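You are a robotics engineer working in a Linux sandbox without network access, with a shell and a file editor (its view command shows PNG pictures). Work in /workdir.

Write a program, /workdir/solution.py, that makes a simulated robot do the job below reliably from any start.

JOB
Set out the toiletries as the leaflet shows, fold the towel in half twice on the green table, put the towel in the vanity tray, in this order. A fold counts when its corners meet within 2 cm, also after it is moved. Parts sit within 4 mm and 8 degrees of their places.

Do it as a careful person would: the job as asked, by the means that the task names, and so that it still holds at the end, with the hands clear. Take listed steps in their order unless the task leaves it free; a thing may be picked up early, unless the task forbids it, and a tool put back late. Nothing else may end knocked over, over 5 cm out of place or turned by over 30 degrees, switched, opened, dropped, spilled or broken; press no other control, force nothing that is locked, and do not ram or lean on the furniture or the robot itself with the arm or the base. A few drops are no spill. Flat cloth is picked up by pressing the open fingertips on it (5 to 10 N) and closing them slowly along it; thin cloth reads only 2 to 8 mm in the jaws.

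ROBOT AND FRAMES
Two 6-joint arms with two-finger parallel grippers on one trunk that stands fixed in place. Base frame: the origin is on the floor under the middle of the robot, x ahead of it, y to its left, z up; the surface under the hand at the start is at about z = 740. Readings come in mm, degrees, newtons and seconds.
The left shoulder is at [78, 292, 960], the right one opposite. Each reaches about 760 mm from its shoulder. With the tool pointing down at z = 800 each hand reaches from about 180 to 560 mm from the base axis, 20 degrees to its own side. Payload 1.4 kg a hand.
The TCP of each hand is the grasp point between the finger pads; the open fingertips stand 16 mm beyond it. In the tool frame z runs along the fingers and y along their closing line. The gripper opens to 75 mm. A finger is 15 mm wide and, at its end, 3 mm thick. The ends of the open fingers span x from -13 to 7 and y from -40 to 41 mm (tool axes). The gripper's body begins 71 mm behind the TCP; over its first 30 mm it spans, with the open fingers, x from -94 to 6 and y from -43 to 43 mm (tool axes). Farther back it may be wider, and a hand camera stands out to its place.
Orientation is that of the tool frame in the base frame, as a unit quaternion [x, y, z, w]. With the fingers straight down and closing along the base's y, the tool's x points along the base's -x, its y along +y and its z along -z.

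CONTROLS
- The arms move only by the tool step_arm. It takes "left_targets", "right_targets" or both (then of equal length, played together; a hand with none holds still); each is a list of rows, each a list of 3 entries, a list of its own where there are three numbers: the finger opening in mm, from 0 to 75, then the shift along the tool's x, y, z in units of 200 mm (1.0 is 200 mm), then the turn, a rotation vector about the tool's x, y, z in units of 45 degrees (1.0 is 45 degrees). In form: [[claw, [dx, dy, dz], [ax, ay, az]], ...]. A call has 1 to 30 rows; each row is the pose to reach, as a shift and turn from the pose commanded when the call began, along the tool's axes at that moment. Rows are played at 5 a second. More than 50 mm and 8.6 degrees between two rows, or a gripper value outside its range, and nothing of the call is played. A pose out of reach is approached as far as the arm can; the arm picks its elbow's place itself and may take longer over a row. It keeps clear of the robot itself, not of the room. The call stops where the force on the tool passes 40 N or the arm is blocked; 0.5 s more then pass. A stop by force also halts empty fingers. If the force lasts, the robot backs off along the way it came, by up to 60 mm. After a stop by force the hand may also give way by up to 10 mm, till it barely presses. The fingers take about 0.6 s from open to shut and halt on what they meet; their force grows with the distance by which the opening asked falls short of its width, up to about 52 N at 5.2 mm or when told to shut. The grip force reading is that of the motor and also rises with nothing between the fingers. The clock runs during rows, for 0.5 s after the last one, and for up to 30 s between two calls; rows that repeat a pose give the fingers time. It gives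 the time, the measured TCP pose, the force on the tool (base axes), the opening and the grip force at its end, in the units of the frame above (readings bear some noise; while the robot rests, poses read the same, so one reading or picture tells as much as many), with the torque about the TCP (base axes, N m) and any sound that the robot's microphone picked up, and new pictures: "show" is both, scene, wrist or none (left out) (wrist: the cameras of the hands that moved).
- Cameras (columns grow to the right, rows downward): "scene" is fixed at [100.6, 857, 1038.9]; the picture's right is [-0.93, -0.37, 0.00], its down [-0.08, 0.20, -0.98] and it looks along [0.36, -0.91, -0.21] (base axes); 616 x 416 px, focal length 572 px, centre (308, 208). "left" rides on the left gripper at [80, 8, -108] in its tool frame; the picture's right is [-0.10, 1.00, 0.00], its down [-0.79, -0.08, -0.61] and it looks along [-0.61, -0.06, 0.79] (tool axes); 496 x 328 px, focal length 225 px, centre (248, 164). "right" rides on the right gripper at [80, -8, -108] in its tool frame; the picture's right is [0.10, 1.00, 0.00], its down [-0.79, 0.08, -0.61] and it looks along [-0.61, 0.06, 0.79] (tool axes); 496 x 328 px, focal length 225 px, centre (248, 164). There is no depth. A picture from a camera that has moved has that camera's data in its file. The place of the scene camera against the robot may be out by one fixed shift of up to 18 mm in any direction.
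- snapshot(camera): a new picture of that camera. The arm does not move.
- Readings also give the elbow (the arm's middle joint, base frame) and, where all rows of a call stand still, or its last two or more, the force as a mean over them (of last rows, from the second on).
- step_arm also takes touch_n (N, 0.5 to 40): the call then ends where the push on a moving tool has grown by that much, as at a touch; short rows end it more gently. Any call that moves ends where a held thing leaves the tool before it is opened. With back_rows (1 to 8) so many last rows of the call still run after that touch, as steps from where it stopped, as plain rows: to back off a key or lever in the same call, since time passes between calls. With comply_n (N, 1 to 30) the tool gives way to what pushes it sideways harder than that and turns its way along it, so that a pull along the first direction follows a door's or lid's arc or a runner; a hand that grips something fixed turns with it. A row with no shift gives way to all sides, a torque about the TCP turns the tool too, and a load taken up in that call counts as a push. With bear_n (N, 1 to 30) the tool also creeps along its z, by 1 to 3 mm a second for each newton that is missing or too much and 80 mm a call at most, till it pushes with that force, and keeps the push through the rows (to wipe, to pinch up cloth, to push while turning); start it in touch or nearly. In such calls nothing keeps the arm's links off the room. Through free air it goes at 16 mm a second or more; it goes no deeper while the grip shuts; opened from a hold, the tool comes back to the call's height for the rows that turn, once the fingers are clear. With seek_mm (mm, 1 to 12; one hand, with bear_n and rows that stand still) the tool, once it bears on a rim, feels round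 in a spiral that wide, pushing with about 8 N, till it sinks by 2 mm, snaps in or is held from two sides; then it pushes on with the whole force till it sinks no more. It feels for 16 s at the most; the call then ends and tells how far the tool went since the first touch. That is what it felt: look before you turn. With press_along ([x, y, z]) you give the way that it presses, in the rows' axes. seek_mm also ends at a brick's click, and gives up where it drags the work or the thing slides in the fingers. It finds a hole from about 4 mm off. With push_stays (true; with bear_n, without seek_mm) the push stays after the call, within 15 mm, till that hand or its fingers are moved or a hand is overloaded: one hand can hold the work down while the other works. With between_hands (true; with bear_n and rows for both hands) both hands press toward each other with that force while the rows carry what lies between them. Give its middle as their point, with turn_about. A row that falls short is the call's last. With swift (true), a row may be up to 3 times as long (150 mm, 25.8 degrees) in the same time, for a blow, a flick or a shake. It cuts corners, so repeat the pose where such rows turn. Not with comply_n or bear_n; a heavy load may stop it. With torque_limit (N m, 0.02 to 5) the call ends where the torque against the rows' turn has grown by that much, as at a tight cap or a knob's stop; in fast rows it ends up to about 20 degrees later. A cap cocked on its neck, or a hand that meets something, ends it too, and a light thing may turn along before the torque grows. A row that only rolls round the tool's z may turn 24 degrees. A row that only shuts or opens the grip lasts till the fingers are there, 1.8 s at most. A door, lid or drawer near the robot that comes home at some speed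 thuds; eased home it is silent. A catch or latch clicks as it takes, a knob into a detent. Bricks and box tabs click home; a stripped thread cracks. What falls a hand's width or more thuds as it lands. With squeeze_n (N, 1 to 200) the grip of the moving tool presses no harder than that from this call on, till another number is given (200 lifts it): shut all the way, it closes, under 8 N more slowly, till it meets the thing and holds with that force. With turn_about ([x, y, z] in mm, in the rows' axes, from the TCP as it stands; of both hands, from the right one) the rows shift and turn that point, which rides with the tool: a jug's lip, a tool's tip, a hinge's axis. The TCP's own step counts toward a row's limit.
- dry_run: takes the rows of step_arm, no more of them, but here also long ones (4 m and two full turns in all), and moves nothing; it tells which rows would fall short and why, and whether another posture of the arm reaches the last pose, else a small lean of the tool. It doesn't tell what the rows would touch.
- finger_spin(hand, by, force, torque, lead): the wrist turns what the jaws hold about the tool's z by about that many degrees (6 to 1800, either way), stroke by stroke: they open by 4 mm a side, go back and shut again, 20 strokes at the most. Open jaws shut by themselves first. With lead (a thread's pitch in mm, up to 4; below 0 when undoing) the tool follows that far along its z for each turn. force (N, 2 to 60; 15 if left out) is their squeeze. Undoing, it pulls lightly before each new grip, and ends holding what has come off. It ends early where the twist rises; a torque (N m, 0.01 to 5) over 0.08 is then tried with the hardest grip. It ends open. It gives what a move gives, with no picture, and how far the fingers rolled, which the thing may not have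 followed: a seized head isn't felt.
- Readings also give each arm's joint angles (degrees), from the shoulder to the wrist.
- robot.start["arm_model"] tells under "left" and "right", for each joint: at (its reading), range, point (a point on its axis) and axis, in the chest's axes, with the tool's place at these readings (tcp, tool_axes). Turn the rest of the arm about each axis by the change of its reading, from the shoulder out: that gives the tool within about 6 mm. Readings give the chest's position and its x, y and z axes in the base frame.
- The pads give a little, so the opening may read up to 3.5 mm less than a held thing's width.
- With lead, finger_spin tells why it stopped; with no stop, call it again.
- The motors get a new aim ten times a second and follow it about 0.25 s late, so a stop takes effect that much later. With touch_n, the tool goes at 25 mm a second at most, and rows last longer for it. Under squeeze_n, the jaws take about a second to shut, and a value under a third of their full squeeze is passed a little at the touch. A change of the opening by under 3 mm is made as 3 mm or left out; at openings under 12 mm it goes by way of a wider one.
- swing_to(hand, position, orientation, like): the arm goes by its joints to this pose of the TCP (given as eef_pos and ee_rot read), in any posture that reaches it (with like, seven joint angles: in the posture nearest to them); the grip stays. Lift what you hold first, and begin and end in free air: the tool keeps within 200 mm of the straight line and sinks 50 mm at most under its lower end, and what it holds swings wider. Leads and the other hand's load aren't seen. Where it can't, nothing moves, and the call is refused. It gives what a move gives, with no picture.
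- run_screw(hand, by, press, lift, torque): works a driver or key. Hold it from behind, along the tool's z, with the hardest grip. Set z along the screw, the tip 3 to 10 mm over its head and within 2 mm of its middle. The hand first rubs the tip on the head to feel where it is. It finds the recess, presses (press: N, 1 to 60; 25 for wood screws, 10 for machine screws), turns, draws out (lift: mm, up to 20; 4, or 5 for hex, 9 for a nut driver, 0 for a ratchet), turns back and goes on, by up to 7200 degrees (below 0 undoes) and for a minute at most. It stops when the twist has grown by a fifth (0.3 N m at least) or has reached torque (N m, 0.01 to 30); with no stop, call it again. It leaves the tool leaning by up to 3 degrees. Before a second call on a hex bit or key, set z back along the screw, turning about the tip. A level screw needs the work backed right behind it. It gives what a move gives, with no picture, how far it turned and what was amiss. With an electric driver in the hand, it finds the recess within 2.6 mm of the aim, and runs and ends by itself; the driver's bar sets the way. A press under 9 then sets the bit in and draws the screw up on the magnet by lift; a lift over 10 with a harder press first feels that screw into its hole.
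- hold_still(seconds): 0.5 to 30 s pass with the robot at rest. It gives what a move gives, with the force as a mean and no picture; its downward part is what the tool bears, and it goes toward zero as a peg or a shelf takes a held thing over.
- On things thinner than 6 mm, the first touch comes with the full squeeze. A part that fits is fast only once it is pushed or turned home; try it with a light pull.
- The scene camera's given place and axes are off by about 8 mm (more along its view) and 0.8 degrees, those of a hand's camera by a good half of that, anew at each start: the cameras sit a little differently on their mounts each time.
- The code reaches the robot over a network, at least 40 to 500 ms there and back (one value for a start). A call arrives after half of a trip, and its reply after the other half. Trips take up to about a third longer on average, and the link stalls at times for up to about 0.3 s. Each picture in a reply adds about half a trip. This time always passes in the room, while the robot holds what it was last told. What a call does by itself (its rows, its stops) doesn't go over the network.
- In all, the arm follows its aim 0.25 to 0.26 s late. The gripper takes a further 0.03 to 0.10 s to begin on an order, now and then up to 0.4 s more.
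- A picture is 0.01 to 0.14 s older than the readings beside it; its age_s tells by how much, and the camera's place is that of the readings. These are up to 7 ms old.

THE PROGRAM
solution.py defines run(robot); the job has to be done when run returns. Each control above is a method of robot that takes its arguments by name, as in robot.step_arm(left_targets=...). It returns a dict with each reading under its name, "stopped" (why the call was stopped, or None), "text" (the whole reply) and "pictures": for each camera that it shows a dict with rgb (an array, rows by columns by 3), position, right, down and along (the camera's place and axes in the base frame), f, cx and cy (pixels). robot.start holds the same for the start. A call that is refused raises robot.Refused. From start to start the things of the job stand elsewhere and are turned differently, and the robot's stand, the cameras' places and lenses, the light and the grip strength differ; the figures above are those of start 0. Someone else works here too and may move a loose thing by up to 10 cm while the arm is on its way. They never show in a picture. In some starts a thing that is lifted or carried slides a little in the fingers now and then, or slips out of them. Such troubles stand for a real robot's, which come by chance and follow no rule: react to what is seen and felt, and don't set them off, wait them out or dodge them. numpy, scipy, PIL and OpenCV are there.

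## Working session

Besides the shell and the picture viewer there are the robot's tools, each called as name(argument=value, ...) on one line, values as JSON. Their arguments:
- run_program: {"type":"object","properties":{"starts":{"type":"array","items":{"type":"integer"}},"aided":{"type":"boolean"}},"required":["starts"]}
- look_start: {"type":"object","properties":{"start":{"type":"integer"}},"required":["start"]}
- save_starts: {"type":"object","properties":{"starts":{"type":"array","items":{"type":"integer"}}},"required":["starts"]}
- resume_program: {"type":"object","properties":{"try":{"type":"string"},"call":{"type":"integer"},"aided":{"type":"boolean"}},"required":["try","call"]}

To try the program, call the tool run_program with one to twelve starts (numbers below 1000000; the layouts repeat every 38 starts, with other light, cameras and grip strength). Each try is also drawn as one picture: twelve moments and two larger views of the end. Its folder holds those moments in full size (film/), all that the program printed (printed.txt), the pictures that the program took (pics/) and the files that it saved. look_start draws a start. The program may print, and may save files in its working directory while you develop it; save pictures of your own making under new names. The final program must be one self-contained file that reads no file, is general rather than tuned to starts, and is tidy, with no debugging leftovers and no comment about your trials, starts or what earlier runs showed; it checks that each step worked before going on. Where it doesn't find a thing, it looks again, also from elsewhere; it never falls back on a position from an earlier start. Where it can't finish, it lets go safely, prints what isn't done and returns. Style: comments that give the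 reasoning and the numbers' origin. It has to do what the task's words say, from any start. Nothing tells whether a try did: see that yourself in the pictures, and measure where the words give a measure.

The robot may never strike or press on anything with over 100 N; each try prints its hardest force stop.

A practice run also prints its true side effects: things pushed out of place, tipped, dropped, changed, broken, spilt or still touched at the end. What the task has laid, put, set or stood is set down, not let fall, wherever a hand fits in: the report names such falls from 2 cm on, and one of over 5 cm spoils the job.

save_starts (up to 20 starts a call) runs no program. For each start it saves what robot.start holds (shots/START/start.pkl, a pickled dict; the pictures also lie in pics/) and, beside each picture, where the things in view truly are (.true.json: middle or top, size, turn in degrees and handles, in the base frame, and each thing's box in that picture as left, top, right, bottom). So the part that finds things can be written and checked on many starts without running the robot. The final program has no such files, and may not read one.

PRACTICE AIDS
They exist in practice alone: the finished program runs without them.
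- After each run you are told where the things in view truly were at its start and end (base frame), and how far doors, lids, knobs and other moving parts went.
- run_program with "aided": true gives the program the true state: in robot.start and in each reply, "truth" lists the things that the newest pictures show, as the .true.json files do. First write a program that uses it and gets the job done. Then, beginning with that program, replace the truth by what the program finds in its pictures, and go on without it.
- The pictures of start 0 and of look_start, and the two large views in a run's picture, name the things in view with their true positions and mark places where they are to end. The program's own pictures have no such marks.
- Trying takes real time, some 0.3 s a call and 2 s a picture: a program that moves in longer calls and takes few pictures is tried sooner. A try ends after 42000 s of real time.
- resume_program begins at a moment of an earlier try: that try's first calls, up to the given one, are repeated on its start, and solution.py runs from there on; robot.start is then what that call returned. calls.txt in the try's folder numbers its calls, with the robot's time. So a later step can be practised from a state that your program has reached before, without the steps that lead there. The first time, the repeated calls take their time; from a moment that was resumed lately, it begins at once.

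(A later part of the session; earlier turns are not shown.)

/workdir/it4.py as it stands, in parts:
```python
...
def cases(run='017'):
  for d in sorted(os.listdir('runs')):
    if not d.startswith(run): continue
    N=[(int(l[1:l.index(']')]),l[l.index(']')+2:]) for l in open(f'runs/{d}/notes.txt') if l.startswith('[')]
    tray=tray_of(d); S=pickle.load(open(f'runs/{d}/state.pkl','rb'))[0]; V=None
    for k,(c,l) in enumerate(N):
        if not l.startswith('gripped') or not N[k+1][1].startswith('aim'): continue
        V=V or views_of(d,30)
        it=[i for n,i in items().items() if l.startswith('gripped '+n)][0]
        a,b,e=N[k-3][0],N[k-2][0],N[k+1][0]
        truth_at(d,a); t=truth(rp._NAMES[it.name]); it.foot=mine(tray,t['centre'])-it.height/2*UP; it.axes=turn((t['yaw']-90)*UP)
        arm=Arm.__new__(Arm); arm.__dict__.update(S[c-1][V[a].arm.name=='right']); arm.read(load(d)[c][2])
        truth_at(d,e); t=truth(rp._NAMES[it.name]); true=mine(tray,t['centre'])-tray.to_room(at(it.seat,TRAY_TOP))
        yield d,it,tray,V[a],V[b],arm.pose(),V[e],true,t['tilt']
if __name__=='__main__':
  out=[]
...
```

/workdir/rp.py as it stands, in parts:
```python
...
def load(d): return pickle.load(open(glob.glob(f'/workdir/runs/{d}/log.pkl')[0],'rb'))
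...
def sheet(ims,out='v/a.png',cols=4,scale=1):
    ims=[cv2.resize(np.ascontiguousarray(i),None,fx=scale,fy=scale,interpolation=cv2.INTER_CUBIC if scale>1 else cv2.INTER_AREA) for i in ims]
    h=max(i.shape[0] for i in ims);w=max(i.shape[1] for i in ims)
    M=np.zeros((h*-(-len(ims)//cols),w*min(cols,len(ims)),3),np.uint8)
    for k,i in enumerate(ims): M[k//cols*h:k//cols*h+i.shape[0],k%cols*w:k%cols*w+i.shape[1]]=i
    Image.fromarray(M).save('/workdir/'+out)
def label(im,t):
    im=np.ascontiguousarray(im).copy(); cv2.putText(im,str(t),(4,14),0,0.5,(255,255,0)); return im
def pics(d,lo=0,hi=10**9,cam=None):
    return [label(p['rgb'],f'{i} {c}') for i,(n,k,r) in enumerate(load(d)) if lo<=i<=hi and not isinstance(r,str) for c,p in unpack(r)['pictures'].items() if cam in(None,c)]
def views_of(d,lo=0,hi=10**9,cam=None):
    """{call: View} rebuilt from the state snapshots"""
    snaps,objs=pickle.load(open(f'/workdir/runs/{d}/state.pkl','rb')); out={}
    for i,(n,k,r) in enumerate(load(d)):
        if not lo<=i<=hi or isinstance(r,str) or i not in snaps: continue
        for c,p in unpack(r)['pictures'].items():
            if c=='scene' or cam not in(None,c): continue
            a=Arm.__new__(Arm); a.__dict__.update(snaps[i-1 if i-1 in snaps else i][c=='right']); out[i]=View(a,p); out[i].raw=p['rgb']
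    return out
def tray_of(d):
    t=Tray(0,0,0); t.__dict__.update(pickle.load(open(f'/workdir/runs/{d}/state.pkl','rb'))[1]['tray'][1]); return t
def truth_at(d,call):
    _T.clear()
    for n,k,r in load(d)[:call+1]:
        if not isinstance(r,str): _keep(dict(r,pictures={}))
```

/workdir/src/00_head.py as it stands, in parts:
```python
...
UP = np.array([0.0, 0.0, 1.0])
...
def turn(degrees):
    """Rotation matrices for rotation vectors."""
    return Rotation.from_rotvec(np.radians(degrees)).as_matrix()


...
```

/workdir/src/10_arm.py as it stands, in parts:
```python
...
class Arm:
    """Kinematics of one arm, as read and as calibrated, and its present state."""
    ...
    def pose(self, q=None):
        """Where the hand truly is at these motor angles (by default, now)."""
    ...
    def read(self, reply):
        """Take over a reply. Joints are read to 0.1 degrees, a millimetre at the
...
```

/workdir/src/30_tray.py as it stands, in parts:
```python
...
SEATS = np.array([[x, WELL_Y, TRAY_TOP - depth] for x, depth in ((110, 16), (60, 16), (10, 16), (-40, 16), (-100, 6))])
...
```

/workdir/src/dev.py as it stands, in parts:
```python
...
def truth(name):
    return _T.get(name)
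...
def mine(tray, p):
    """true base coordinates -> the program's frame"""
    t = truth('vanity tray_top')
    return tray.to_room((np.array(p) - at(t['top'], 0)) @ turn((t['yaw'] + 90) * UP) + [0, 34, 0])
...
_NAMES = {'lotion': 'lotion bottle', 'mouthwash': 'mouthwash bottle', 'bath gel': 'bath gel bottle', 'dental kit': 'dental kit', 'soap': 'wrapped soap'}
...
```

run_program(starts=[2,9,17,19,36,5,7,10,11,14,15,16], aided=true)

```text
start 2: the program ran to its end; ended at 364 s after 232 calls; force stops 0; side effects: none; picture: runs/020_start2/film.png
truly, at the start (base frame, mm): lotion bottle middle [329.0, -387.0, 779.0], turned 47.0 degrees; mouthwash bottle middle [305.0, 117.0, 779.0], turned 123.0 degrees; bath gel bottle middle [391.0, 57.0, 779.0], turned -28.0 degrees; dental kit middle [236.0, -207.0, 785.0], turned 74.0 degrees; wrapped soap middle [214.0, -274.0, 750.0], turned -172.0 degrees; towel middle [309.0, 242.0, 759.0], its own corners [[315.0, 272.0, 743.0], [362.0, 170.0, 744.0], [271.0, 117.0, 743.0], [235.0, 356.0, 743.0]], 32% lying open; green table top [530.0, 120.0, 740.0], turned -90.0 degrees; vanity tray top [420.0, -141.0, 746.0], turned -90.0 degrees; vanity tray middle [420.0, -175.0, 752.0], turned -90.0 degrees; leaflet middle [695.0, -27.0, 873.0], turned -86.0 degrees
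truly, at the end (base frame, mm): lotion bottle middle [529.0, -278.0, 787.0], turned 63.0 degrees; mouthwash bottle middle [479.0, -278.0, 787.0], turned 58.0 degrees; bath gel bottle middle [429.0, -279.0, 787.0], turned -72.0 degrees; dental kit middle [379.0, -279.0, 793.0], turned 90.0 degrees; towel middle [309.0, 242.0, 759.0], its own corners [[315.0, 272.0, 743.0], [362.0, 170.0, 744.0], [271.0, 117.0, 743.0], [235.0, 356.0, 743.0]], 32% lying open; green table top [530.0, 120.0, 740.0], turned -90.0 degrees; vanity tray top [420.0, -141.0, 746.0], turned -90.0 degrees; vanity tray middle [420.0, -175.0, 752.0], turned -90.0 degrees

start 9: the program ran to its end; ended at 374 s after 289 calls; force stops 0; side effects: none; picture: runs/020_start9/film.png
truly, at the start (base frame, mm): lotion bottle middle [239.0, -109.0, 779.0], turned 94.0 degrees; mouthwash bottle middle [379.0, 67.0, 779.0], turned 176.0 degrees; bath gel bottle middle [258.0, 101.0, 779.0], turned -32.0 degrees; dental kit middle [236.0, -182.0, 785.0], turned 63.0 degrees; wrapped soap middle [343.0, -515.0, 750.0], turned -89.0 degrees; towel middle [398.0, 163.0, 763.0], its own corners [[398.0, 198.0, 743.0], [476.0, 95.0, 743.0], [415.0, 68.0, 784.0], [299.0, 239.0, 743.0]], 28% lying open; green table top [530.0, 70.0, 740.0], turned -90.0 degrees; vanity tray top [420.0, -191.0, 746.0], turned -90.0 degrees; vanity tray middle [420.0, -225.0, 752.0], turned -90.0 degrees; leaflet middle [706.0, -175.0, 873.0], turned -86.0 degrees
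truly, at the end (base frame, mm): lotion bottle middle [529.0, -328.0, 787.0], turned 39.0 degrees; mouthwash bottle middle [479.0, -328.0, 787.0], turned 132.0 degrees; bath gel bottle middle [429.0, -329.0, 787.0], turned -93.0 degrees; dental kit middle [380.0, -329.0, 793.0], turned 90.0 degrees; wrapped soap middle [320.0, -329.0, 768.0], turned -31.0 degrees; towel middle [398.0, 163.0, 763.0], its own corners [[398.0, 198.0, 743.0], [476.0, 95.0, 743.0], [415.0, 68.0, 784.0], [299.0, 239.0, 743.0]], 28% lying open; green table top [530.0, 70.0, 740.0], turned -90.0 degrees; vanity tray top [420.0, -191.0, 746.0], turned -90.0 degrees; vanity tray middle [420.0, -225.0, 752.0], turned -90.0 degrees

start 17: the program ran to its end; ended at 366 s after 219 calls; force stops 0; side effects: none; picture: runs/020_start17/film.png
truly, at the start (base frame, mm): lotion bottle middle [343.0, 144.0, 779.0], turned -38.0 degrees; mouthwash bottle middle [360.0, -269.0, 779.0], turned 141.0 degrees; bath gel bottle middle [286.0, 198.0, 779.0], turned 143.0 degrees; dental kit middle [213.0, -78.0, 785.0], turned -50.0 degrees; wrapped soap middle [214.0, -268.0, 750.0], turned 136.0 degrees; towel middle [309.0, 397.0, 760.0], its own corners [[325.0, 437.0, 743.0], [358.0, 317.0, 744.0], [266.0, 276.0, 743.0], [247.0, 525.0, 743.0]], 32% lying open; green table top [530.0, 220.0, 740.0], turned -90.0 degrees; vanity tray top [420.0, -41.0, 746.0], turned -90.0 degrees; vanity tray middle [420.0, -75.0, 752.0], turned -90.0 degrees
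truly, at the end (base frame, mm): lotion bottle middle [530.0, -178.0, 787.0], turned -85.0 degrees; mouthwash bottle middle [479.0, -178.0, 787.0], turned 138.0 degrees; bath gel bottle middle [429.0, -179.0, 787.0], turned 85.0 degrees; dental kit middle [381.0, -179.0, 793.0], turned -90.0 degrees; wrapped soap middle [214.0, -268.0, 750.0], turned 136.0 degrees; towel middle [309.0, 397.0, 760.0], its own corners [[325.0, 437.0, 743.0], [358.0, 317.0, 744.0], [266.0, 276.0, 743.0], [247.0, 525.0, 743.0]], 32% lying open; green table top [530.0, 220.0, 740.0], turned -90.0 degrees; vanity tray top [420.0, -41.0, 746.0], turned -90.0 degrees; vanity tray middle [420.0, -75.0, 752.0], turned -90.0 degrees

start 19: the program ran to its end; ended at 795 s after 542 calls; force stops 0; side effects: none; picture: runs/020_start19/film.png
truly, at the start (base frame, mm): lotion bottle middle [235.0, 246.0, 779.0], turned -159.0 degrees; mouthwash bottle middle [397.0, 119.0, 779.0], turned -100.0 degrees; bath gel bottle middle [389.0, 295.0, 779.0], turned -135.0 degrees; dental kit middle [433.0, 67.0, 785.0], turned -46.0 degrees; wrapped soap middle [536.0, -25.0, 750.0], turned -45.0 degrees; towel middle [313.0, 524.0, 761.0], its own corners [[291.0, 548.0, 743.0], [411.0, 520.0, 744.0], [382.0, 442.0, 765.0], [192.0, 518.0, 743.0]], 29% lying open; green table top [467.0, 495.0, 740.0], turned -45.0 degrees; vanity tray top [573.0, 233.0, 746.0], turned -45.0 degrees
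truly, at the end (base frame, mm): lotion bottle middle [758.0, 217.0, 787.0], turned -171.0 degrees; mouthwash bottle middle [724.0, 180.0, 787.0], turned -77.0 degrees; bath gel bottle middle [691.0, 143.0, 787.0], turned -139.0 degrees; dental kit middle [657.0, 107.0, 793.0], turned -44.0 degrees; wrapped soap middle [618.0, 62.0, 768.0], turned 4.0 degrees; towel middle [313.0, 524.0, 761.0], its own corners [[291.0, 548.0, 743.0], [411.0, 520.0, 744.0], [382.0, 442.0, 765.0], [192.0, 518.0, 743.0]], 29% lying open; green table top [467.0, 495.0, 740.0], turned -45.0 degrees; vanity tray top [583.0, 229.0, 746.0], turned -42.0 degrees; leaflet middle [669.0, 507.0, 873.0], turned -48.0 degrees

start 36: the program ran to its end; ended at 308 s after 222 calls; force stops 0; side effects: none; picture: runs/020_start36/film.png
truly, at the start (base frame, mm): lotion bottle middle [565.0, 117.0, 779.0], turned -154.0 degrees; mouthwash bottle middle [439.0, 0.0, 779.0], turned -74.0 degrees; bath gel bottle middle [440.0, 117.0, 779.0], turned -169.0 degrees; dental kit middle [474.0, -355.0, 785.0], turned -162.0 degrees; wrapped soap middle [431.0, -202.0, 750.0], turned 60.0 degrees; towel middle [560.0, 332.0, 761.0], its own corners [[561.0, 367.0, 743.0], [618.0, 254.0, 744.0], [551.0, 223.0, 774.0], [471.0, 428.0, 743.0]], 28% lying open; green table top [730.0, 170.0, 740.0], turned -90.0 degrees; vanity tray top [620.0, -91.0, 746.0], turned -90.0 degrees
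truly, at the end (base frame, mm): lotion bottle middle [731.0, -229.0, 787.0], turned -172.0 degrees; mouthwash bottle middle [680.0, -229.0, 787.0], turned -108.0 degrees; bath gel bottle middle [629.0, -228.0, 787.0], turned 142.0 degrees; dental kit middle [580.0, -229.0, 793.0], turned -90.0 degrees; wrapped soap middle [521.0, -229.0, 768.0], turned 39.0 degrees; towel middle [560.0, 332.0, 761.0], its own corners [[561.0, 367.0, 743.0], [618.0, 254.0, 744.0], [551.0, 223.0, 774.0], [471.0, 428.0, 743.0]], 28% lying open; green table top [730.0, 170.0, 740.0], turned -90.0 degrees; vanity tray top [620.0, -91.0, 746.0], turned -90.0 degrees

start 5: the program ran to its end; ended at 572 s after 337 calls; force stops 0; side effects: none; picture: runs/020_start5/film.png
truly, at the start (base frame, mm): lotion bottle middle [373.0, -16.0, 779.0], turned 157.0 degrees; mouthwash bottle middle [424.0, 128.0, 779.0], turned 86.0 degrees; bath gel bottle middle [393.0, -82.0, 779.0], turned 153.0 degrees; dental kit middle [385.0, -136.0, 785.0], turned -83.0 degrees; wrapped soap middle [479.0, -381.0, 750.0], turned -97.0 degrees; towel middle [518.0, 202.0, 762.0], its own corners [[519.0, 236.0, 743.0], [584.0, 131.0, 744.0], [510.0, 98.0, 772.0], [426.0, 290.0, 743.0]], 28% lying open; green table top [680.0, 120.0, 740.0], turned -90.0 degrees; vanity tray top [570.0, -141.0, 746.0], turned -90.0 degrees; vanity tray middle [570.0, -175.0, 752.0], turned -90.0 degrees
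truly, at the end (base frame, mm): lotion bottle middle [678.0, -278.0, 787.0], turned 134.0 degrees; mouthwash bottle middle [630.0, -279.0, 787.0], turned 43.0 degrees; bath gel bottle middle [580.0, -278.0, 787.0], turned 63.0 degrees; dental kit middle [529.0, -279.0, 793.0], turned -90.0 degrees; wrapped soap middle [469.0, -279.0, 768.0], turned -82.0 degrees; towel middle [518.0, 202.0, 762.0], its own corners [[519.0, 236.0, 743.0], [584.0, 131.0, 744.0], [510.0, 98.0, 772.0], [426.0, 290.0, 743.0]], 28% lying open; green table top [680.0, 120.0, 740.0], turned -90.0 degrees; vanity tray top [570.0, -141.0, 746.0], turned -90.0 degrees; vanity tray middle [570.0, -175.0, 752.0], turned -90.0 degrees

start 7: the program ran to its end; ended at 515 s after 290 calls; force stops 0; side effects: none; picture: runs/020_start7/film.png
truly, at the start (base frame, mm): lotion bottle middle [452.0, 135.0, 779.0], turned -22.0 degrees; mouthwash bottle middle [364.0, -148.0, 779.0], turned 84.0 degrees; bath gel bottle middle [369.0, -233.0, 779.0], turned 98.0 degrees; dental kit middle [385.0, -371.0, 785.0], turned 83.0 degrees; wrapped soap middle [443.0, 44.0, 750.0], turned -172.0 degrees; towel middle [533.0, 317.0, 760.0], its own corners [[525.0, 355.0, 743.0], [621.0, 281.0, 744.0], [591.0, 218.0, 752.0], [421.0, 371.0, 743.0]], 32% lying open; green table top [680.0, 120.0, 740.0], turned -90.0 degrees; vanity tray top [570.0, -141.0, 746.0], turned -90.0 degrees; vanity tray middle [570.0, -175.0, 752.0], turned -90.0 degrees
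truly, at the end (base frame, mm): lotion bottle middle [680.0, -279.0, 787.0], turned -67.0 degrees; mouthwash bottle middle [629.0, -279.0, 787.0], turned 51.0 degrees; bath gel bottle middle [580.0, -279.0, 787.0], turned 92.0 degrees; dental kit middle [529.0, -279.0, 793.0], turned 90.0 degrees; wrapped soap middle [471.0, -279.0, 768.0], turned 142.0 degrees; towel middle [533.0, 317.0, 760.0], its own corners [[525.0, 355.0, 743.0], [621.0, 281.0, 744.0], [591.0, 218.0, 752.0], [421.0, 371.0, 743.0]], 32% lying open; green table top [680.0, 120.0, 740.0], turned -90.0 degrees; vanity tray top [570.0, -141.0, 746.0], turned -90.0 degrees; vanity tray middle [570.0, -175.0, 752.0], turned -90.0 degrees

start 10: the program ran to its end; ended at 380 s after 230 calls; force stops 0; side effects: none; picture: runs/020_start10/film.png
truly, at the start (base frame, mm): lotion bottle middle [420.0, 73.0, 779.0], turned 79.0 degrees; mouthwash bottle middle [453.0, -490.0, 779.0], turned 81.0 degrees; bath gel bottle middle [371.0, -204.0, 779.0], turned -110.0 degrees; dental kit middle [534.0, -460.0, 785.0], turned -132.0 degrees; wrapped soap middle [370.0, -373.0, 750.0], turned -84.0 degrees; towel middle [490.0, 242.0, 761.0], its own corners [[485.0, 281.0, 743.0], [577.0, 193.0, 743.0], [535.0, 138.0, 770.0], [385.0, 306.0, 743.0]], 31% lying open; green table top [680.0, 70.0, 740.0], turned -90.0 degrees; vanity tray top [570.0, -191.0, 746.0], turned -90.0 degrees; vanity tray middle [570.0, -225.0, 752.0], turned -90.0 degrees
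truly, at the end (base frame, mm): lotion bottle middle [679.0, -329.0, 787.0], turned 33.0 degrees; mouthwash bottle middle [629.0, -328.0, 787.0], turned 100.0 degrees; bath gel bottle middle [581.0, -328.0, 787.0], turned -119.0 degrees; dental kit middle [529.0, -329.0, 793.0], turned -89.0 degrees; wrapped soap middle [471.0, -329.0, 768.0], turned -65.0 degrees; towel middle [490.0, 242.0, 761.0], its own corners [[485.0, 281.0, 743.0], [577.0, 193.0, 743.0], [535.0, 138.0, 770.0], [385.0, 306.0, 743.0]], 31% lying open; green table top [680.0, 70.0, 740.0], turned -90.0 degrees; vanity tray top [570.0, -191.0, 746.0], turned -90.0 degrees; vanity tray middle [570.0, -225.0, 752.0], turned -90.0 degrees

start 11: the program ran to its end; ended at 314 s after 211 calls; force stops 0; side effects: none; picture: runs/020_start11/film.png
truly, at the start (base frame, mm): lotion bottle middle [330.0, -195.0, 779.0], turned 93.0 degrees; mouthwash bottle middle [295.0, -38.0, 779.0], turned -113.0 degrees; bath gel bottle middle [358.0, -44.0, 779.0], turned -7.0 degrees; dental kit middle [335.0, -323.0, 785.0], turned 57.0 degrees; wrapped soap middle [385.0, -432.0, 750.0], turned 158.0 degrees; towel middle [460.0, 178.0, 761.0], its own corners [[469.0, 211.0, 743.0], [531.0, 104.0, 743.0], [464.0, 73.0, 748.0], [368.0, 282.0, 743.0]], 31% lying open; green table top [630.0, 70.0, 740.0], turned -90.0 degrees; vanity tray top [520.0, -191.0, 746.0], turned -90.0 degrees; vanity tray middle [520.0, -225.0, 752.0], turned -90.0 degrees
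truly, at the end (base frame, mm): lotion bottle middle [629.0, -329.0, 787.0], turned 76.0 degrees; mouthwash bottle middle [579.0, -329.0, 787.0], turned -152.0 degrees; bath gel bottle middle [529.0, -328.0, 787.0], turned -53.0 degrees; dental kit middle [480.0, -329.0, 793.0], turned 90.0 degrees; wrapped soap middle [419.0, -329.0, 768.0], turned 175.0 degrees; towel middle [460.0, 178.0, 761.0], its own corners [[469.0, 211.0, 743.0], [531.0, 104.0, 743.0], [464.0, 73.0, 748.0], [368.0, 282.0, 743.0]], 31% lying open; green table top [630.0, 70.0, 740.0], turned -90.0 degrees; vanity tray top [520.0, -191.0, 746.0], turned -90.0 degrees; vanity tray middle [520.0, -225.0, 752.0], turned -90.0 degrees

start 14: the program ran to its end; ended at 651 s after 398 calls; force stops 0; side effects: none; picture: runs/020_start14/film.png
truly, at the start (base frame, mm): lotion bottle middle [405.0, 69.0, 779.0], turned -114.0 degrees; mouthwash bottle middle [339.0, -371.0, 779.0], turned -129.0 degrees; bath gel bottle middle [312.0, -265.0, 779.0], turned 114.0 degrees; dental kit middle [335.0, -155.0, 785.0], turned -96.0 degrees; wrapped soap middle [453.0, -19.0, 750.0], turned 155.0 degrees; towel middle [496.0, 232.0, 763.0], its own corners [[497.0, 270.0, 743.0], [568.0, 167.0, 744.0], [500.0, 126.0, 768.0], [399.0, 317.0, 743.0]], 28% lying open; green table top [630.0, 70.0, 740.0], turned -90.0 degrees; vanity tray top [520.0, -191.0, 746.0], turned -90.0 degrees; vanity tray middle [520.0, -225.0, 752.0], turned -90.0 degrees
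truly, at the end (base frame, mm): lotion bottle middle [629.0, -329.0, 787.0], turned -167.0 degrees; mouthwash bottle middle [595.0, -319.0, 791.0], turned -124.0 degrees; bath gel bottle middle [312.0, -265.0, 779.0], turned 114.0 degrees; wrapped soap middle [453.0, -19.0, 750.0], turned 155.0 degrees; towel middle [496.0, 232.0, 763.0], its own corners [[497.0, 270.0, 743.0], [568.0, 167.0, 744.0], [500.0, 126.0, 768.0], [399.0, 317.0, 743.0]], 28% lying open; vanity tray top [520.0, -191.0, 746.0], turned -90.0 degrees; vanity tray middle [520.0, -225.0, 752.0], turned -90.0 degrees; leaflet middle [811.0, -21.0, 873.0], turned -82.0 degrees
ring(astray[0]):
       ~~~~~~~~~~^^^^^^^^^^^
  File "solution.py", line 1315, in bring
    held = self.pick_up(arm, item, grasp)
  File "solution.py", line 1209, in pick_up
    raise Failure("the %s is no longer where it was" % item.name)
<run_path>.Failure: the mouthwash is no longer where it was

start 15: the program ran to its end; ended at 587 s after 401 calls; force stops 0; side effects: none; picture: runs/020_start15/film.png
truly, at the start (base frame, mm): lotion bottle middle [565.0, 114.0, 779.0], turned 4.0 degrees; mouthwash bottle middle [372.0, -79.0, 779.0], turned -161.0 degrees; bath gel bottle middle [460.0, -393.0, 779.0], turned -28.0 degrees; dental kit middle [347.0, -332.0, 785.0], turned -27.0 degrees; wrapped soap middle [381.0, -211.0, 750.0], turned -54.0 degrees; towel middle [590.0, 283.0, 762.0], its own corners [[591.0, 318.0, 743.0], [655.0, 212.0, 744.0], [584.0, 178.0, 767.0], [499.0, 371.0, 743.0]], 27% lying open; vanity tray top [570.0, -141.0, 746.0], turned -90.0 degrees; vanity tray middle [570.0, -175.0, 752.0], turned -90.0 degrees
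truly, at the end (base frame, mm): lotion bottle middle [680.0, -278.0, 787.0], turned -36.0 degrees; mouthwash bottle middle [629.0, -279.0, 787.0], turned 163.0 degrees; bath gel bottle middle [579.0, -278.0, 787.0], turned -10.0 degrees; dental kit middle [530.0, -279.0, 793.0], turned -90.0 degrees; wrapped soap middle [471.0, -280.0, 768.0], turned -52.0 degrees; towel middle [590.0, 283.0, 762.0], its own corners [[591.0, 318.0, 743.0], [655.0, 212.0, 744.0], [584.0, 178.0, 767.0], [499.0, 371.0, 743.0]], 27% lying open; vanity tray top [570.0, -141.0, 746.0], turned -90.0 degrees; vanity tray middle [570.0, -175.0, 752.0], turned -90.0 degrees

start 16: the program ran to its end; ended at 297 s after 220 calls; force stops 0; side effects: none; picture: runs/020_start16/film.png
truly, at the start (base frame, mm): lotion bottle middle [335.0, 105.0, 779.0], turned 105.0 degrees; mouthwash bottle middle [391.0, 128.0, 779.0], turned -112.0 degrees; bath gel bottle middle [267.0, -137.0, 779.0], turned -45.0 degrees; dental kit middle [266.0, -340.0, 785.0], turned 44.0 degrees; wrapped soap middle [391.0, -355.0, 750.0], turned -179.0 degrees; towel middle [445.0, 325.0, 762.0], its own corners [[455.0, 360.0, 743.0], [507.0, 245.0, 744.0], [432.0, 222.0, 775.0], [371.0, 429.0, 743.0]], 28% lying open; green table top [580.0, 120.0, 740.0], turned -90.0 degrees; vanity tray top [470.0, -141.0, 746.0], turned -90.0 degrees; vanity tray middle [470.0, -175.0, 752.0], turned -90.0 degrees
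truly, at the end (base frame, mm): lotion bottle middle [579.0, -279.0, 787.0], turned 45.0 degrees; mouthwash bottle middle [529.0, -278.0, 787.0], turned -172.0 degrees; bath gel bottle middle [480.0, -279.0, 787.0], turned -82.0 degrees; dental kit middle [430.0, -278.0, 793.0], turned 90.0 degrees; wrapped soap middle [369.0, -279.0, 768.0], turned -124.0 degrees; towel middle [445.0, 325.0, 762.0], its own corners [[455.0, 360.0, 743.0], [507.0, 245.0, 744.0], [432.0, 222.0, 775.0], [371.0, 429.0, 743.0]], 28% lying open; green table top [580.0, 120.0, 740.0], turned -90.0 degrees; vanity tray top [470.0, -141.0, 746.0], turned -90.0 degrees; vanity tray middle [470.0, -175.0, 752.0], turned -90.0 degrees
```

```bash
cd /workdir && for s in 2 9 17 19 36 5 7 10 11 14 15 16; do echo "== $s tries $(grep -c '  try' runs/020_start$s/notes.txt) slid $(grep -c SLID runs/020_start$s/notes.txt) $(tail -1 runs/020_start$s/notes.txt)"; grep "TROUBLE\|STOPPED\|>>" runs/020_start$s/notes.txt | cut -c1-160 | head -5; done; grep -h seated runs/020_start{2,17}/notes.txt | cut -c1-150
```

```text
== 2 tries 7 slid 1 [232] real 383.14 cpu 13.17
[223] TROUBLE the soap is not between the fingers
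== 9 tries 9 slid 0 [289] real 409.44 cpu 14.99
[276]    >> step_arm stopped in row 1 (right hand): the held thing left the tool; the commanded pose is now the measured one
[276] STOPPED stopped in row 1 (right hand): the held thing left the tool; the commanded pose is now the measured one
[280] TROUBLE stopped in row 1 (right hand): the held thing left the tool; the commanded pose is now the measured one
== 17 tries 6 slid 0 [219] real 373.97 cpu 12.87
[210] TROUBLE the soap is not between the fingers
== 19 tries 10 slid 2 [542] real 797.76 cpu 52.23
[121] TROUBLE the tray is no longer where it was
[186] TROUBLE the tray is no longer where it was
[243] TROUBLE the tray is no longer where it was
[292] TROUBLE the tray is no longer where it was
[385]    >> step_arm stopped in row 1 (left hand): the held thing left the tool; the commanded pose is now the measured one
== 36 tries 5 slid 1 [222] real 324.25 cpu 14.38
== 5 tries 6 slid 5 [337] real 555.69 cpu 41.00
[96] TROUBLE the tray is no longer where it was
[173] TROUBLE the bath gel is not between the fingers
[270] TROUBLE the soap is no longer where it was
== 7 tries 5 slid 0 [290] real 497.47 cpu 27.87
[95] TROUBLE the tray is no longer where it was
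[169] TROUBLE the bath gel is no longer where it was
== 10 tries 6 slid 0 [230] real 405.22 cpu 13.33
== 11 tries 5 slid 0 [211] real 319.87 cpu 13.37
== 14 tries 4 slid 2 [398] real 616.11 cpu 84.25
[117] TROUBLE the mouthwash does not stand where it was put
[143] TROUBLE the mouthwash cannot be brought to its well
[200] TROUBLE the mouthwash does not stand where it was put
[227] TROUBLE the mouthwash is no longer where it was
[254] TROUBLE the mouthwash is no longer where it was
== 15 tries 11 slid 0 [401] real 590.13 cpu 23.29
== 16 tries 5 slid 0 [220] real 313.40 cpu 14.06
[86] seated lotion 0.48 [0.52 0.89] [-0.48  0.18  0.13] truth [-1.  1. -0. -0. -0.]
[127] seated mouthwash 0.52 [0.56 0.89] [-0.23  0.11  0.  ] truth [-1.  1. -0. -0. -0.]
[168] seated bath gel 0.50 [0.54 0.89] [-0.27 -0.12  0.09] truth [-1.  0. -0. -0. -0.]
[210] seated dental kit 0.51 [0.55 0.89] [-0.15 -0.2   0.07] truth [-1.   0.  -0.   0.3 -0. ]
[231] seated lotion 0.51 [0.55 0.89] [ 1.87 -0.92  0.11] truth [-1.  1. -0. -0. -0.]
[231] seated mouthwash 0.53 [0.57 0.9 ] [ 1.   -1.36  0.  ] truth [-1.  1. -0. -0. -0.]
[231] seated bath gel 0.42 [0.53 0.7 ] [ 0.59 -1.82  0.08] truth [-1.  0. -0. -0. -0.]
[231] seated dental kit 0.47 [0.51 0.88] [ 1.17 -1.86  0.19] truth [-1.   0.  -0.   0.2 -0. ]
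[231] seated soap 0.25 [0.33 0.62] [1.04 0.87 0.11] truth [-106.     5.5  -18.    -0.    -0. ]
[91] seated lotion 0.41 [0.45 0.89] [0.7  0.04 0.13] truth [ 0.  1. -0. -0. -0.]
[120] seated mouthwash 0.53 [0.58 0.89] [-0.56 -0.23  0.03] truth [-1.  1. -0. -0. -0.]
[152] seated bath gel 0.46 [0.5  0.89] [-0.16 -0.4  -0.04] truth [-1.  0. -0. -0. -0.]
[197] seated dental kit 0.59 [0.64 0.89] [ 2.02 -0.14 -0.06] truth [ 1.  -0.  -0.   0.2 -0. ]
[218] seated lotion 0.49 [0.51 0.94] [ 0.7  -0.16  0.34] truth [ 0.  1. -0. -0. -0.]
[218] seated mouthwash 0.52 [0.54 0.94] [-0.42 -0.54  0.29] truth [-1.  1. -0. -0. -0.]
[218] seated bath gel 0.39 [0.5 0.7] [ 1.02 -1.65  0.  ] truth [-1.  0. -0. -0. -0.]
[218] seated dental kit 0.52 [0.54 0.94] [ 0.46 -0.86  0.55] truth [ 1. -0. -0.  0. -0.]
[218] seated soap 0.21 [0.43 0.29] [ 1.07 -1.17 -0.04] truth [-106.  -89.  -18.   -0.   -0.]
```

```bash
cd /workdir && f(){ awk -F'[][]' -v a=$2 -v b=$3 '$2>=a && $2<=b' runs/$1/notes.txt | cut -c1-${4:-190}; }; declare -f f > nf.sh; echo 2; f 020_start2 211 223;  grep "plan soap" runs/020_start2/notes.txt; echo 14; f 020_start14 76 125; echo 7; f 020_start7 70 95;  echo 9; f 020_start9 255 280
```

```text
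2
[215] rest soap 0.61 [0.65 0.91] [ 206.5 -278.5  740. ] off truth [-1.  -0.7  0.   0.   0. ]
[223] TROUBLE the soap is not between the fingers
[210] plan soap right pitch 0.00 yaws -29.68 0.00 cost 25.01 direct
14
[80]   try [0.5 0. ] settled [-0.28 -0.53  3.09] J3 72
[81]     lower [ 0.61  0.1  10.38]
[82]     lower [ 0.24 -0.11  1.2 ]
[83]     lower [ 0.63 -0.28  0.23]
[88]   mouth 66 14 True [-1.96 -1.06  1.02]
[88] seated lotion 0.34 [0.5  0.55] [ 0.48  0.29 -0.17] truth [-1. -0. -0. -0. -0.]
[88] plan mouthwash right pitch 20.00 yaws -17.00 0.00 cost 13.79 direct
[93] rest mouthwash 0.52 [0.57 0.89] [ 338.9 -371.2  740. ] off truth [-1.  -1.5 -0.   0.   0. ]
[98] gripped mouthwash 0.51 28.90 30.00 hand off [3.24 0.23 2.32] item [-0.52  0.55  0.86]
[102] in hand same 0.18 [ 0.46 -0.27 -0.05] slid 0.33 [ -5.36  -0.29 -14.35] [3.04 0.4 ] SLID
[102]   mouth 95 27 True [-2.37  0.75  0.24]
[105]   mouth 95 27 True [-2.37  0.75  0.24]
[105]   mouth 93 27 True [-1.82  0.64  1.22]
[105] in hand same 0.35 [-0.71 -0.8  -0.16] slid 0.35 [-0.61 -0.8  -0.44] [0.93 0.66] 
[105]   off truth [ -1.   -0.  -15.1   0.    2. ]
[110]   try [0.5 0. ] settled [0.69 0.28 3.62] J3 70
[111]     lower [-1.23  0.14  9.63]
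[112]     lower [-1.01 -0.06 -0.25]
[117]   mouth 94 23 True [-2.51 -0.83  1.4 ]
[117] seated mouthwash 0.29 [0.34 0.78] [-7.39 -6.76 -0.12] truth [-10.  -4.   5.  -0. -21.]
[117] TROUBLE the mouthwash does not stand where it was put
[125] tray 2 [[ 519.1 -223.4    0.2] [ 519.4 -223.6    0.4]]
[125] seated lotion 0.56 [0.59 0.92] [ 0.81 -0.36  0.03] truth [-1. -0. -0. -0. -0.]
[125] seated mouthwash 0.39 [0.45 0.83] [-10.38  -8.11  -0.11] truth [-10.  -4.   5.  -0. -21.]
[125] seated bath gel 0.14 [0.35 0.12] [-3.07  2.32 -0.02] truth [-218.3   63.    -8.    -0.    -0. ]
[125] seated dental kit 0.11 [0.37 0.  ] [1.08 1.23 0.06] truth [-145.8  173.3   -8.    -6.3   -0. ]
[125] seated soap 0.12 [0.4 0. ] [-0.72  0.93 -0.12] truth [ 31.5 310.2 -18.   -0.   -0. ]
[125] find mouthwash 0.37 [0.39 0.94] [ 529.3 -355.9  744.7] [0.99 0.06 0.16] [0.35]
[125] rest mouthwash 0.38 [0.39 0.94] [ 529.1 -355.4  744.7] off truth [ -2.2 -22.  -41.1   0.   21. ]
[125] find bath gel 0.19 [0.31 0.45] [ 597.1 -276.3  746.7] [0.05 0.04 1.  ] [0.22 0.14 0.12]
[125] find bath gel 0.18 [0.26 0.55] [ 582.1 -170.7  760.2] [0.92 0.4  0.01] [0.27 0.26 0.26 0.25 0.24 0.24 0.23]
7
[75] gripped lotion 0.51 28.90 30.00 hand off [-2.87 -1.07  0.96] item [-2.37 -3.16  2.96]
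[79] in hand same 0.48 [0.84 0.86 0.15] slid 0.48 [ 0.93  0.86 -0.2 ] [ 1.34 -0.34] 
[79]   mouth 35 11 True [-0.71 -0.39  1.63]
[82]   mouth 35 11 True [-0.71 -0.39  1.63]
[82]   mouth 35 11 True [-0.53  0.68  1.67]
[82] in hand same 0.48 [ 0.17 -0.14 -0.12] slid 0.48 [ 0.26 -0.14 -0.43] [1.28 0.13] 
[82]   off truth [ 2.5  0.7 -0.1  0.   1. ]
[87]   try [0.5 0. ] settled [-1.18 -0.18  1.12] J3 65
[88]     lower [-0.09  0.01  8.  ]
[89]     lower [1.11 0.42 1.07]
[90]     lower [1.22 0.24 0.47]
[95]   mouth 25 0 False [ 0.66 -0.45  1.85]
[95] TROUBLE the tray is no longer where it was
9
[260] tray 2 [[ 420.5 -230.6    1.7] [ 420.  -225.9    0. ]]
[260] seated lotion 0.51 [0.53 0.94] [-2.86  1.24  0.27] truth [-1.  1. -0. -0. -0.]
[260] seated mouthwash 0.54 [0.57 0.94] [-3.24  2.09  0.38] truth [-1.  1. -0. -0. -0.]
[260] seated bath gel 0.47 [0.53 0.83] [-3.8   2.16  0.14] truth [-1. -0. -0. -0. -0.]
[260] seated dental kit 0.52 [0.56 0.88] [-2.81  3.31  0.29] truth [-0.  -0.  -0.  -0.9 -0. ]
[260] seated soap 0.48 [0.51 0.91] [-3.27  4.21  0.03] truth [-1.  1. -0. -0. -0.]
[260] find soap 0.21 [0.28 0.64] [ 350.4 -328.4  765.6] [-0.01 -0.01  1.  ] [0.27 0.21 0.21]
[266] find soap 0.62 [0.64 0.95] [ 315.4 -328.9  759.7] [0.06 0.01 1.  ] [0.62 0.27 0.23 0.2  0.11]
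[266] rest soap 0.56 [0.58 0.95] [ 315.6 -328.3  763.7] off truth [-5.3  4.5  5.7  0.   0. ]
[266] plan soap right pitch 10.00 yaws -3.46 0.00 cost 6.34 direct
[270] rest soap 0.53 [0.56 0.91] [ 316.4 -328.8  763.8] off truth [-4.4  4.1  5.8  0.   0. ]
[276]    >> step_arm stopped in row 1 (right hand): the held thing left the tool; the commanded pose is now the measured one
[276] STOPPED stopped in row 1 (right hand): the held thing left the tool; the commanded pose is now the measured one
[280] TROUBLE stopped in row 1 (right hand): the held thing left the tool; the commanded pose is now the measured one
```

```bash
cd /workdir && python3 -c "
from rp import *
sheet(pics('020_start14',96,96)+pics('020_start14',102,102)+pics('020_start2',223,223)+pics('020_start7',95,95)+pics('020_start9',275,275)+pics('020_start9',260,260),cols=3)
for d,cs,n in (('020_start14',(96,102,105),'mouthwash bottle'),):
  V=views_of(d,90,110); tray=tray_of(d)
  for c in cs:
    truth_at(d,c); p,R=V[c].arm.pose(V[c].q); print(c,(mine(tray,truth(n)['centre'])-p)@R,truth(n)['tilt'])
"; source nf.sh; grep -h -A6 SLID runs/020_start{2,5,19,36}/notes.txt | grep "SLID\|off truth" | cut -c1-160
```

```text
96 [ 1.95  1.24 19.76] 0
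102 [-0.38 -0.55 17.12] 1
105 [ 0.74 -0.89 17.98] 2
[100] in hand same 0.20 [-1.82  0.17  0.43] slid 0.55 [ -0.7    0.16 -11.42] [-1.36 -0.17] SLID
[103]   off truth [ 1.  -0.4  0.1  0.   1. ]
[79] in hand same 0.16 [-0.54  0.58  0.59] slid 0.35 [-19.11   0.54  -4.43] [29.84 -0.38] SLID
[82] in hand same 0.12 [-1.4  0.2  0.4] slid 0.16 [15.68  0.05 10.08] [-20.93   0.13] SLID
[82]   off truth [ 9.1 -0.4  0.4  0.  35. ]
[206] in hand same 0.19 [-0.05  0.86  0.04] slid 0.26 [-21.56   1.02   6.47] [21.15 -1.54] SLID
[209] in hand same 0.28 [-0.78  1.    0.15] slid 0.35 [-6.62  1.05  3.29] [-2.77 -0.49] SLID
[209]   off truth [13.6 -0.4 -5.9  0.  16. ]
[236] in hand same 0.35 [ 0.39  0.31 -0.2 ] slid 0.55 [  0.79   0.31 -17.58] [ 1.55 -0.08] SLID
[239]   off truth [ 4.5 -0.5 -4.3  0.1  2. ]
[159] in hand same 0.09 [-0.34 -0.13 -0.5 ] slid 0.36 [-12.72  -0.06  -7.25] [27.82  0.08] SLID
[162] in hand same 0.12 [ 0.38 -0.67 -0.71] slid 0.15 [18.76 -0.71  6.05] [-13.64   0.77] SLID
[162]   off truth [ 8.7 -0.  -0.5  0.  31. ]
[105] in hand same 0.21 [-0.58  0.14  0.71] slid 0.51 [ 0.97  0.14 -5.86] [1.24 0.46] SLID
[108]   off truth [ 3.1 -0.2 -0.1  0.   1. ]
```

View /workdir/v/a.png

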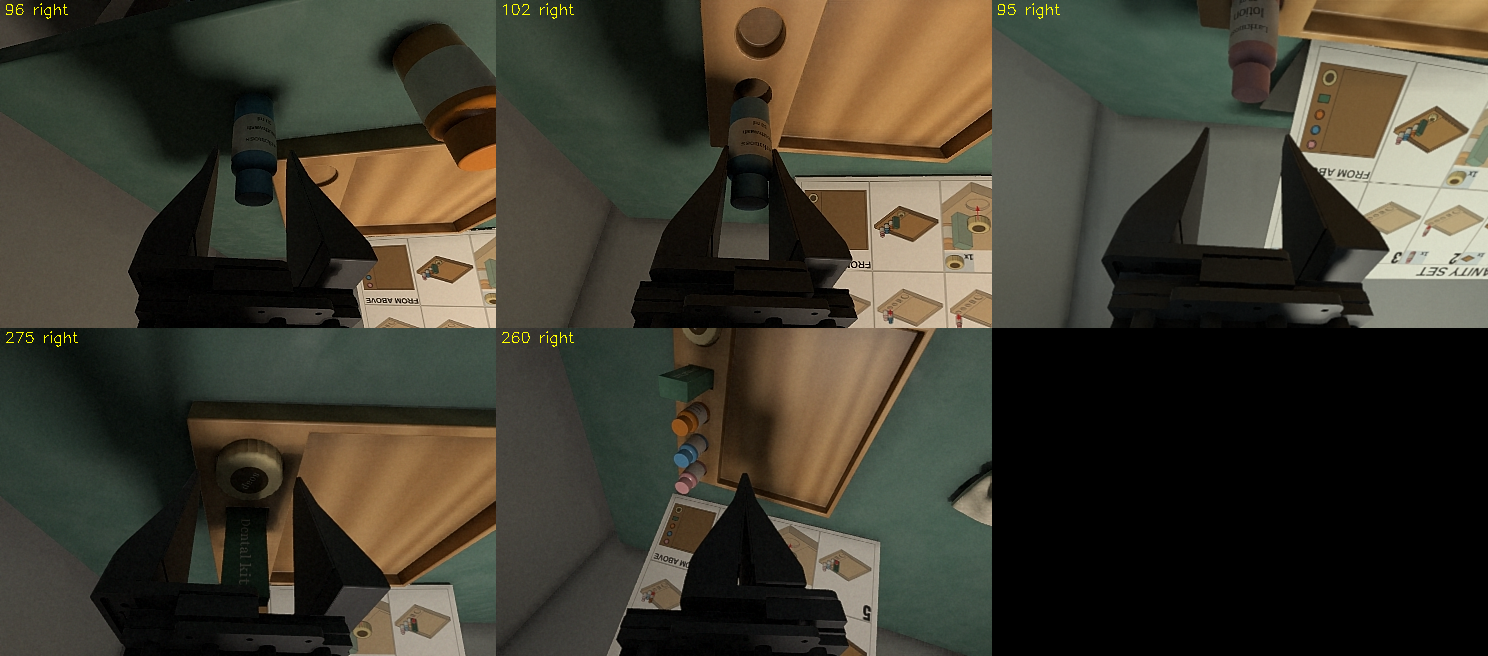

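```bash
cd /workdir && python3 -c "
from rp import *
c=lambda L:[label(i[:,100:400],'') for i in L]
sheet(c(pics('020_start5',72,82)+pics('020_start5',206,206)+pics('020_start5',236,236)+pics('020_start19',152,162)+pics('020_start2',216,222)+pics('020_start2',100,100)),cols=5)
"; source nf.sh; f 020_start5 60 96 150; f 020_start19 140 186 150 | head -8
```

```text
[63] find lotion 0.52 [0.54 0.96] [377.  -18.2 738.6] [0.03 0.01 1.  ] [0.52]
[63] rest lotion 0.51 [0.53 0.96] [378.4 -17.5 739.8] off truth [-1.1  0.7 -0.2  0.   0. ]
[63] find mouthwash 0.55 [0.57 0.96] [428.1 127.1 737. ] [0.   0.01 1.  ] [0.55]
[63] rest mouthwash 0.54 [0.55 0.96] [426.9 127.9 739.7] off truth [-3.6  2.1 -0.3  0.   0. ]
[63] find bath gel 0.47 [0.51 0.88] [397.4 -84.2 740.7] [ 0.   -0.01  1.  ] [0.47]
[63] rest bath gel 0.47 [0.51 0.88] [397.6 -84.7 740.2] off truth [-1.8 -0.4  0.2  0.   0. ]
[63] find dental kit 0.46 [0.5  0.89] [ 388.6 -139.8  740.3] [0.   0.01 1.  ] [0.46 0.45 0.42 0.31]
[63] rest dental kit 0.46 [0.5  0.89] [ 388.8 -139.5  740.1] off truth [-2.6 -1.2  0.1 -2.3  0. ]
[63] find soap 0.65 [0.67 0.97] [ 484.4 -383.6  741.3] [ 0. -0.  1.] [0.65]
[63] rest soap 0.65 [0.67 0.97] [ 484.9 -384.2  740.1] off truth [-0.4 -0.9  0.1  0.   0. ]
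[63] plan lotion right pitch 50.00 yaws 23.41 0.00 cost 30.72 direct
[68] rest lotion 0.50 [0.55 0.89] [381.9 -14.2 740.6] off truth [2.4 4.1 0.6 0.  0. ]
[75] gripped lotion 0.55 28.80 30.00 hand off [-0.09 -0.03  0.42] item [-1.1  -1.1   0.94]
[79] in hand same 0.16 [-0.54  0.58  0.59] slid 0.35 [-19.11   0.54  -4.43] [29.84 -0.38] SLID
[79]   mouth 42 12 True [-0.63  0.09 -0.7 ]
[82]   mouth 42 12 True [-0.63  0.09 -0.7 ]
[82]   mouth 11 0 False [-0.35 -0.   -2.78]
[82] in hand same 0.12 [-1.4  0.2  0.4] slid 0.16 [15.68  0.05 10.08] [-20.93   0.13] SLID
[82]   off truth [ 9.1 -0.4  0.4  0.  35. ]
[87]   try [0.5 0. ] settled [-1.48  0.52  0.92] J3 87
[88]     lower [-0.34  0.05  8.44]
[89]     lower [0.48 0.21 2.25]
[90]     lower [1.08 0.61 0.55]
[91]     lower [0.7  0.14 0.24]
[96]   mouth 22 0 False [-0.12  0.07  0.37]
[96] TROUBLE the tray is no longer where it was
[141] find bath gel 0.43 [0.54 0.72] [397.3 295.5 742.2] [-0.04  0.    1.  ] [0.41]
[141] rest bath gel 0.41 [0.54 0.67] [395.8 295.7 740.4] off truth [0.6 1.9 0.4 0.  0. ]
[147] find dental kit 0.38 [0.4  0.92] [436.3  68.1 747.7] [-0.01  0.02  1.  ] [0.36 0.33 0.27 0.27]
[147] rest dental kit 0.38 [0.4  0.92] [436.3  68.1 747.8] off truth [-2.6  3.3  7.8  0.   0. ]
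[147] find soap 0.65 [0.67 0.95] [537.6 -26.5 747.5] [-0.    0.01  1.  ] [0.65]
[147] rest soap 0.65 [0.67 0.95] [537.6 -26.4 747.6] off truth [-3.5  0.4  7.6  0.   0. ]
[147] plan lotion left pitch 55.00 yaws -4.46 -45.00 cost 109.69 direct
[151] rest lotion 0.33 [0.36 0.89] [755.7 214.2 755.7] off truth [-2.   3.1  7.6  0.   0. ]
```

View /workdir/v/a.png

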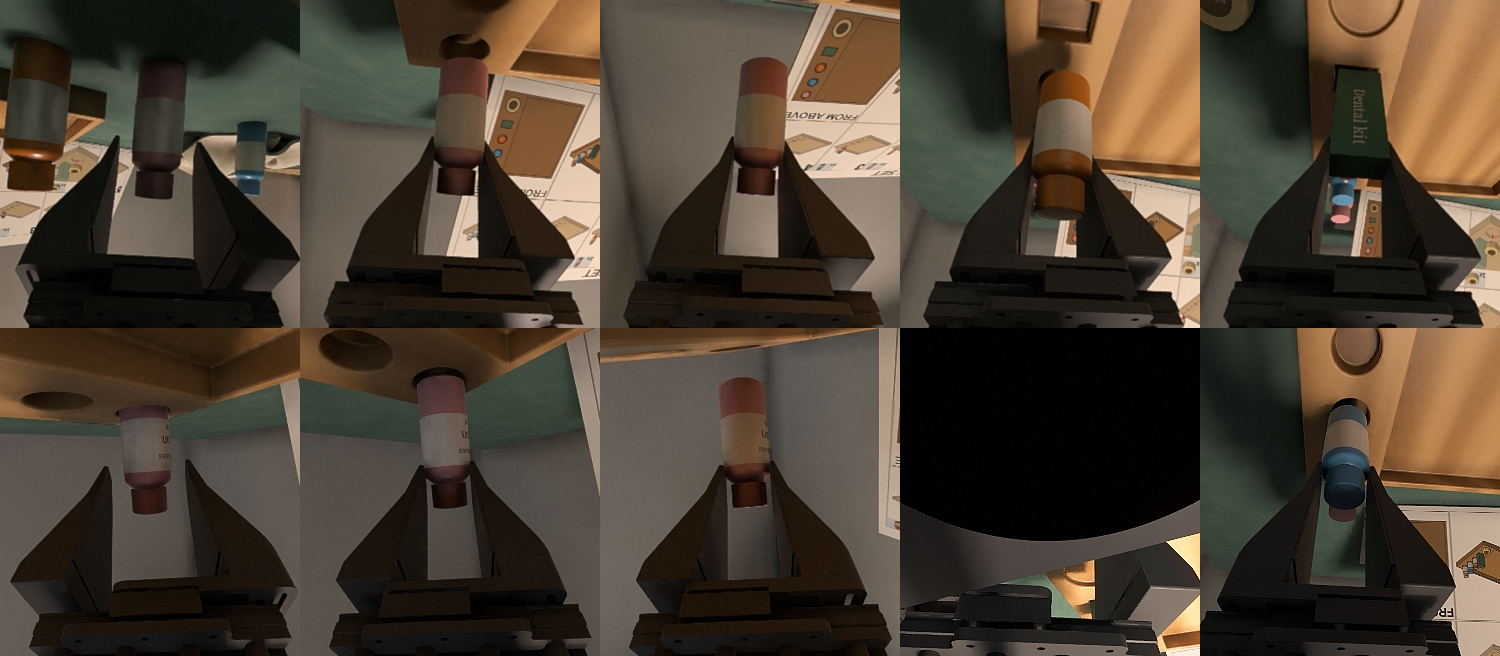

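```bash
cd /workdir && cat > it5.py <<'E'
from rp import *
import rp,os
def items(): return {n:k(n,s) for (k,n),s in zip([(Bottle, "lotion"), (Bottle, "mouthwash"), (Bottle, "bath gel"), (Carton, "dental kit"), (Soap, "soap")],SEATS)}
def cases(runs=('017','020')):
  for d in sorted(os.listdir('runs')):
    if not d.startswith(runs): continue
    N=[(int(l[1:l.index(']')]),l[l.index(']')+2:]) for l in open(f'runs/{d}/notes.txt') if l.startswith('[')]
    tray=tray_of(d); S=pickle.load(open(f'runs/{d}/state.pkl','rb'))[0]; V=None; L=load(d)
    for k,(c,l) in enumerate(N):
        if not l.startswith('gripped') or not N[k+1][1].startswith(('aim','in hand')): continue
        V=V or views_of(d,30)
        it=[i for n,i in items().items() if l.startswith('gripped '+n)][0]
        if d<'018' and it.hold==50: it.hold=46.
        a,b=[x for x in V if x<c][-2:]; e=N[k+1][0]
        truth_at(d,b); t=truth(rp._NAMES[it.name]); c0=mine(tray,t['centre']); it.foot=c0-it.height/2*UP; it.axes=turn((t['yaw']-90)*UP)
        if t['tilt']>3: continue
        arm=Arm.__new__(Arm); arm.__dict__.update(S[c-1][V[a].arm.name=='right']); arm.read(L[c][2])
        truth_at(d,e); t=truth(rp._NAMES[it.name]); c1=mine(tray,t['centre'])
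        yield d,it,tray,V[a],V[b],arm.pose(),V[e],c0,c1,t['tilt']
if __name__=='__main__':
  for d,it,tray,va,vb,(p,R),ve,c0,c1,tilt in cases():
    pe,Re=ve.arm.pose(ve.q); s=(c1-pe)@Re-(c0-p)@R
    if np.hypot(s[0],s[2])>5.5 or tilt>3: print(d,it.name,int(np.degrees(np.arccos(-Re[2,2]))),'tool',s,'down',-(Re@s)[2].round(1),tilt,ve.opening)
E
python3 it5.py
```

```text
017_start0 bath gel 0 tool [ 5.67 -0.78  0.59] down 0.7 1 29.2
017_start1 lotion 45 tool [ 7.17 16.49 -3.11] down 2.9 1 29.0
017_start12 soap 9 tool [-0.44 -0.6  -0.74] down -0.8 8 42.0
017_start33 bath gel 10 tool [-0.91  1.75 -7.16] down -7.2 1 29.1
020_start19 lotion 59 tool [ 3.96 -0.94  6.78] down 6.8 2 28.7
020_start19 lotion 54 tool [ 7.9   1.45 12.87] down 13.9 4 28.6
020_start19 soap 44 tool [ 2.42 -1.57  0.18] down 1.8 6 43.4
020_start2 mouthwash 10 tool [ 0.67  1.43 10.04] down 10.0 1 28.9
020_start5 bath gel 19 tool [-1.53  1.77  0.47] down -0.1 6 26.6
020_start5 dental kit 14 tool [ 3.31  0.17 13.79] down 14.2 1 33.5
```

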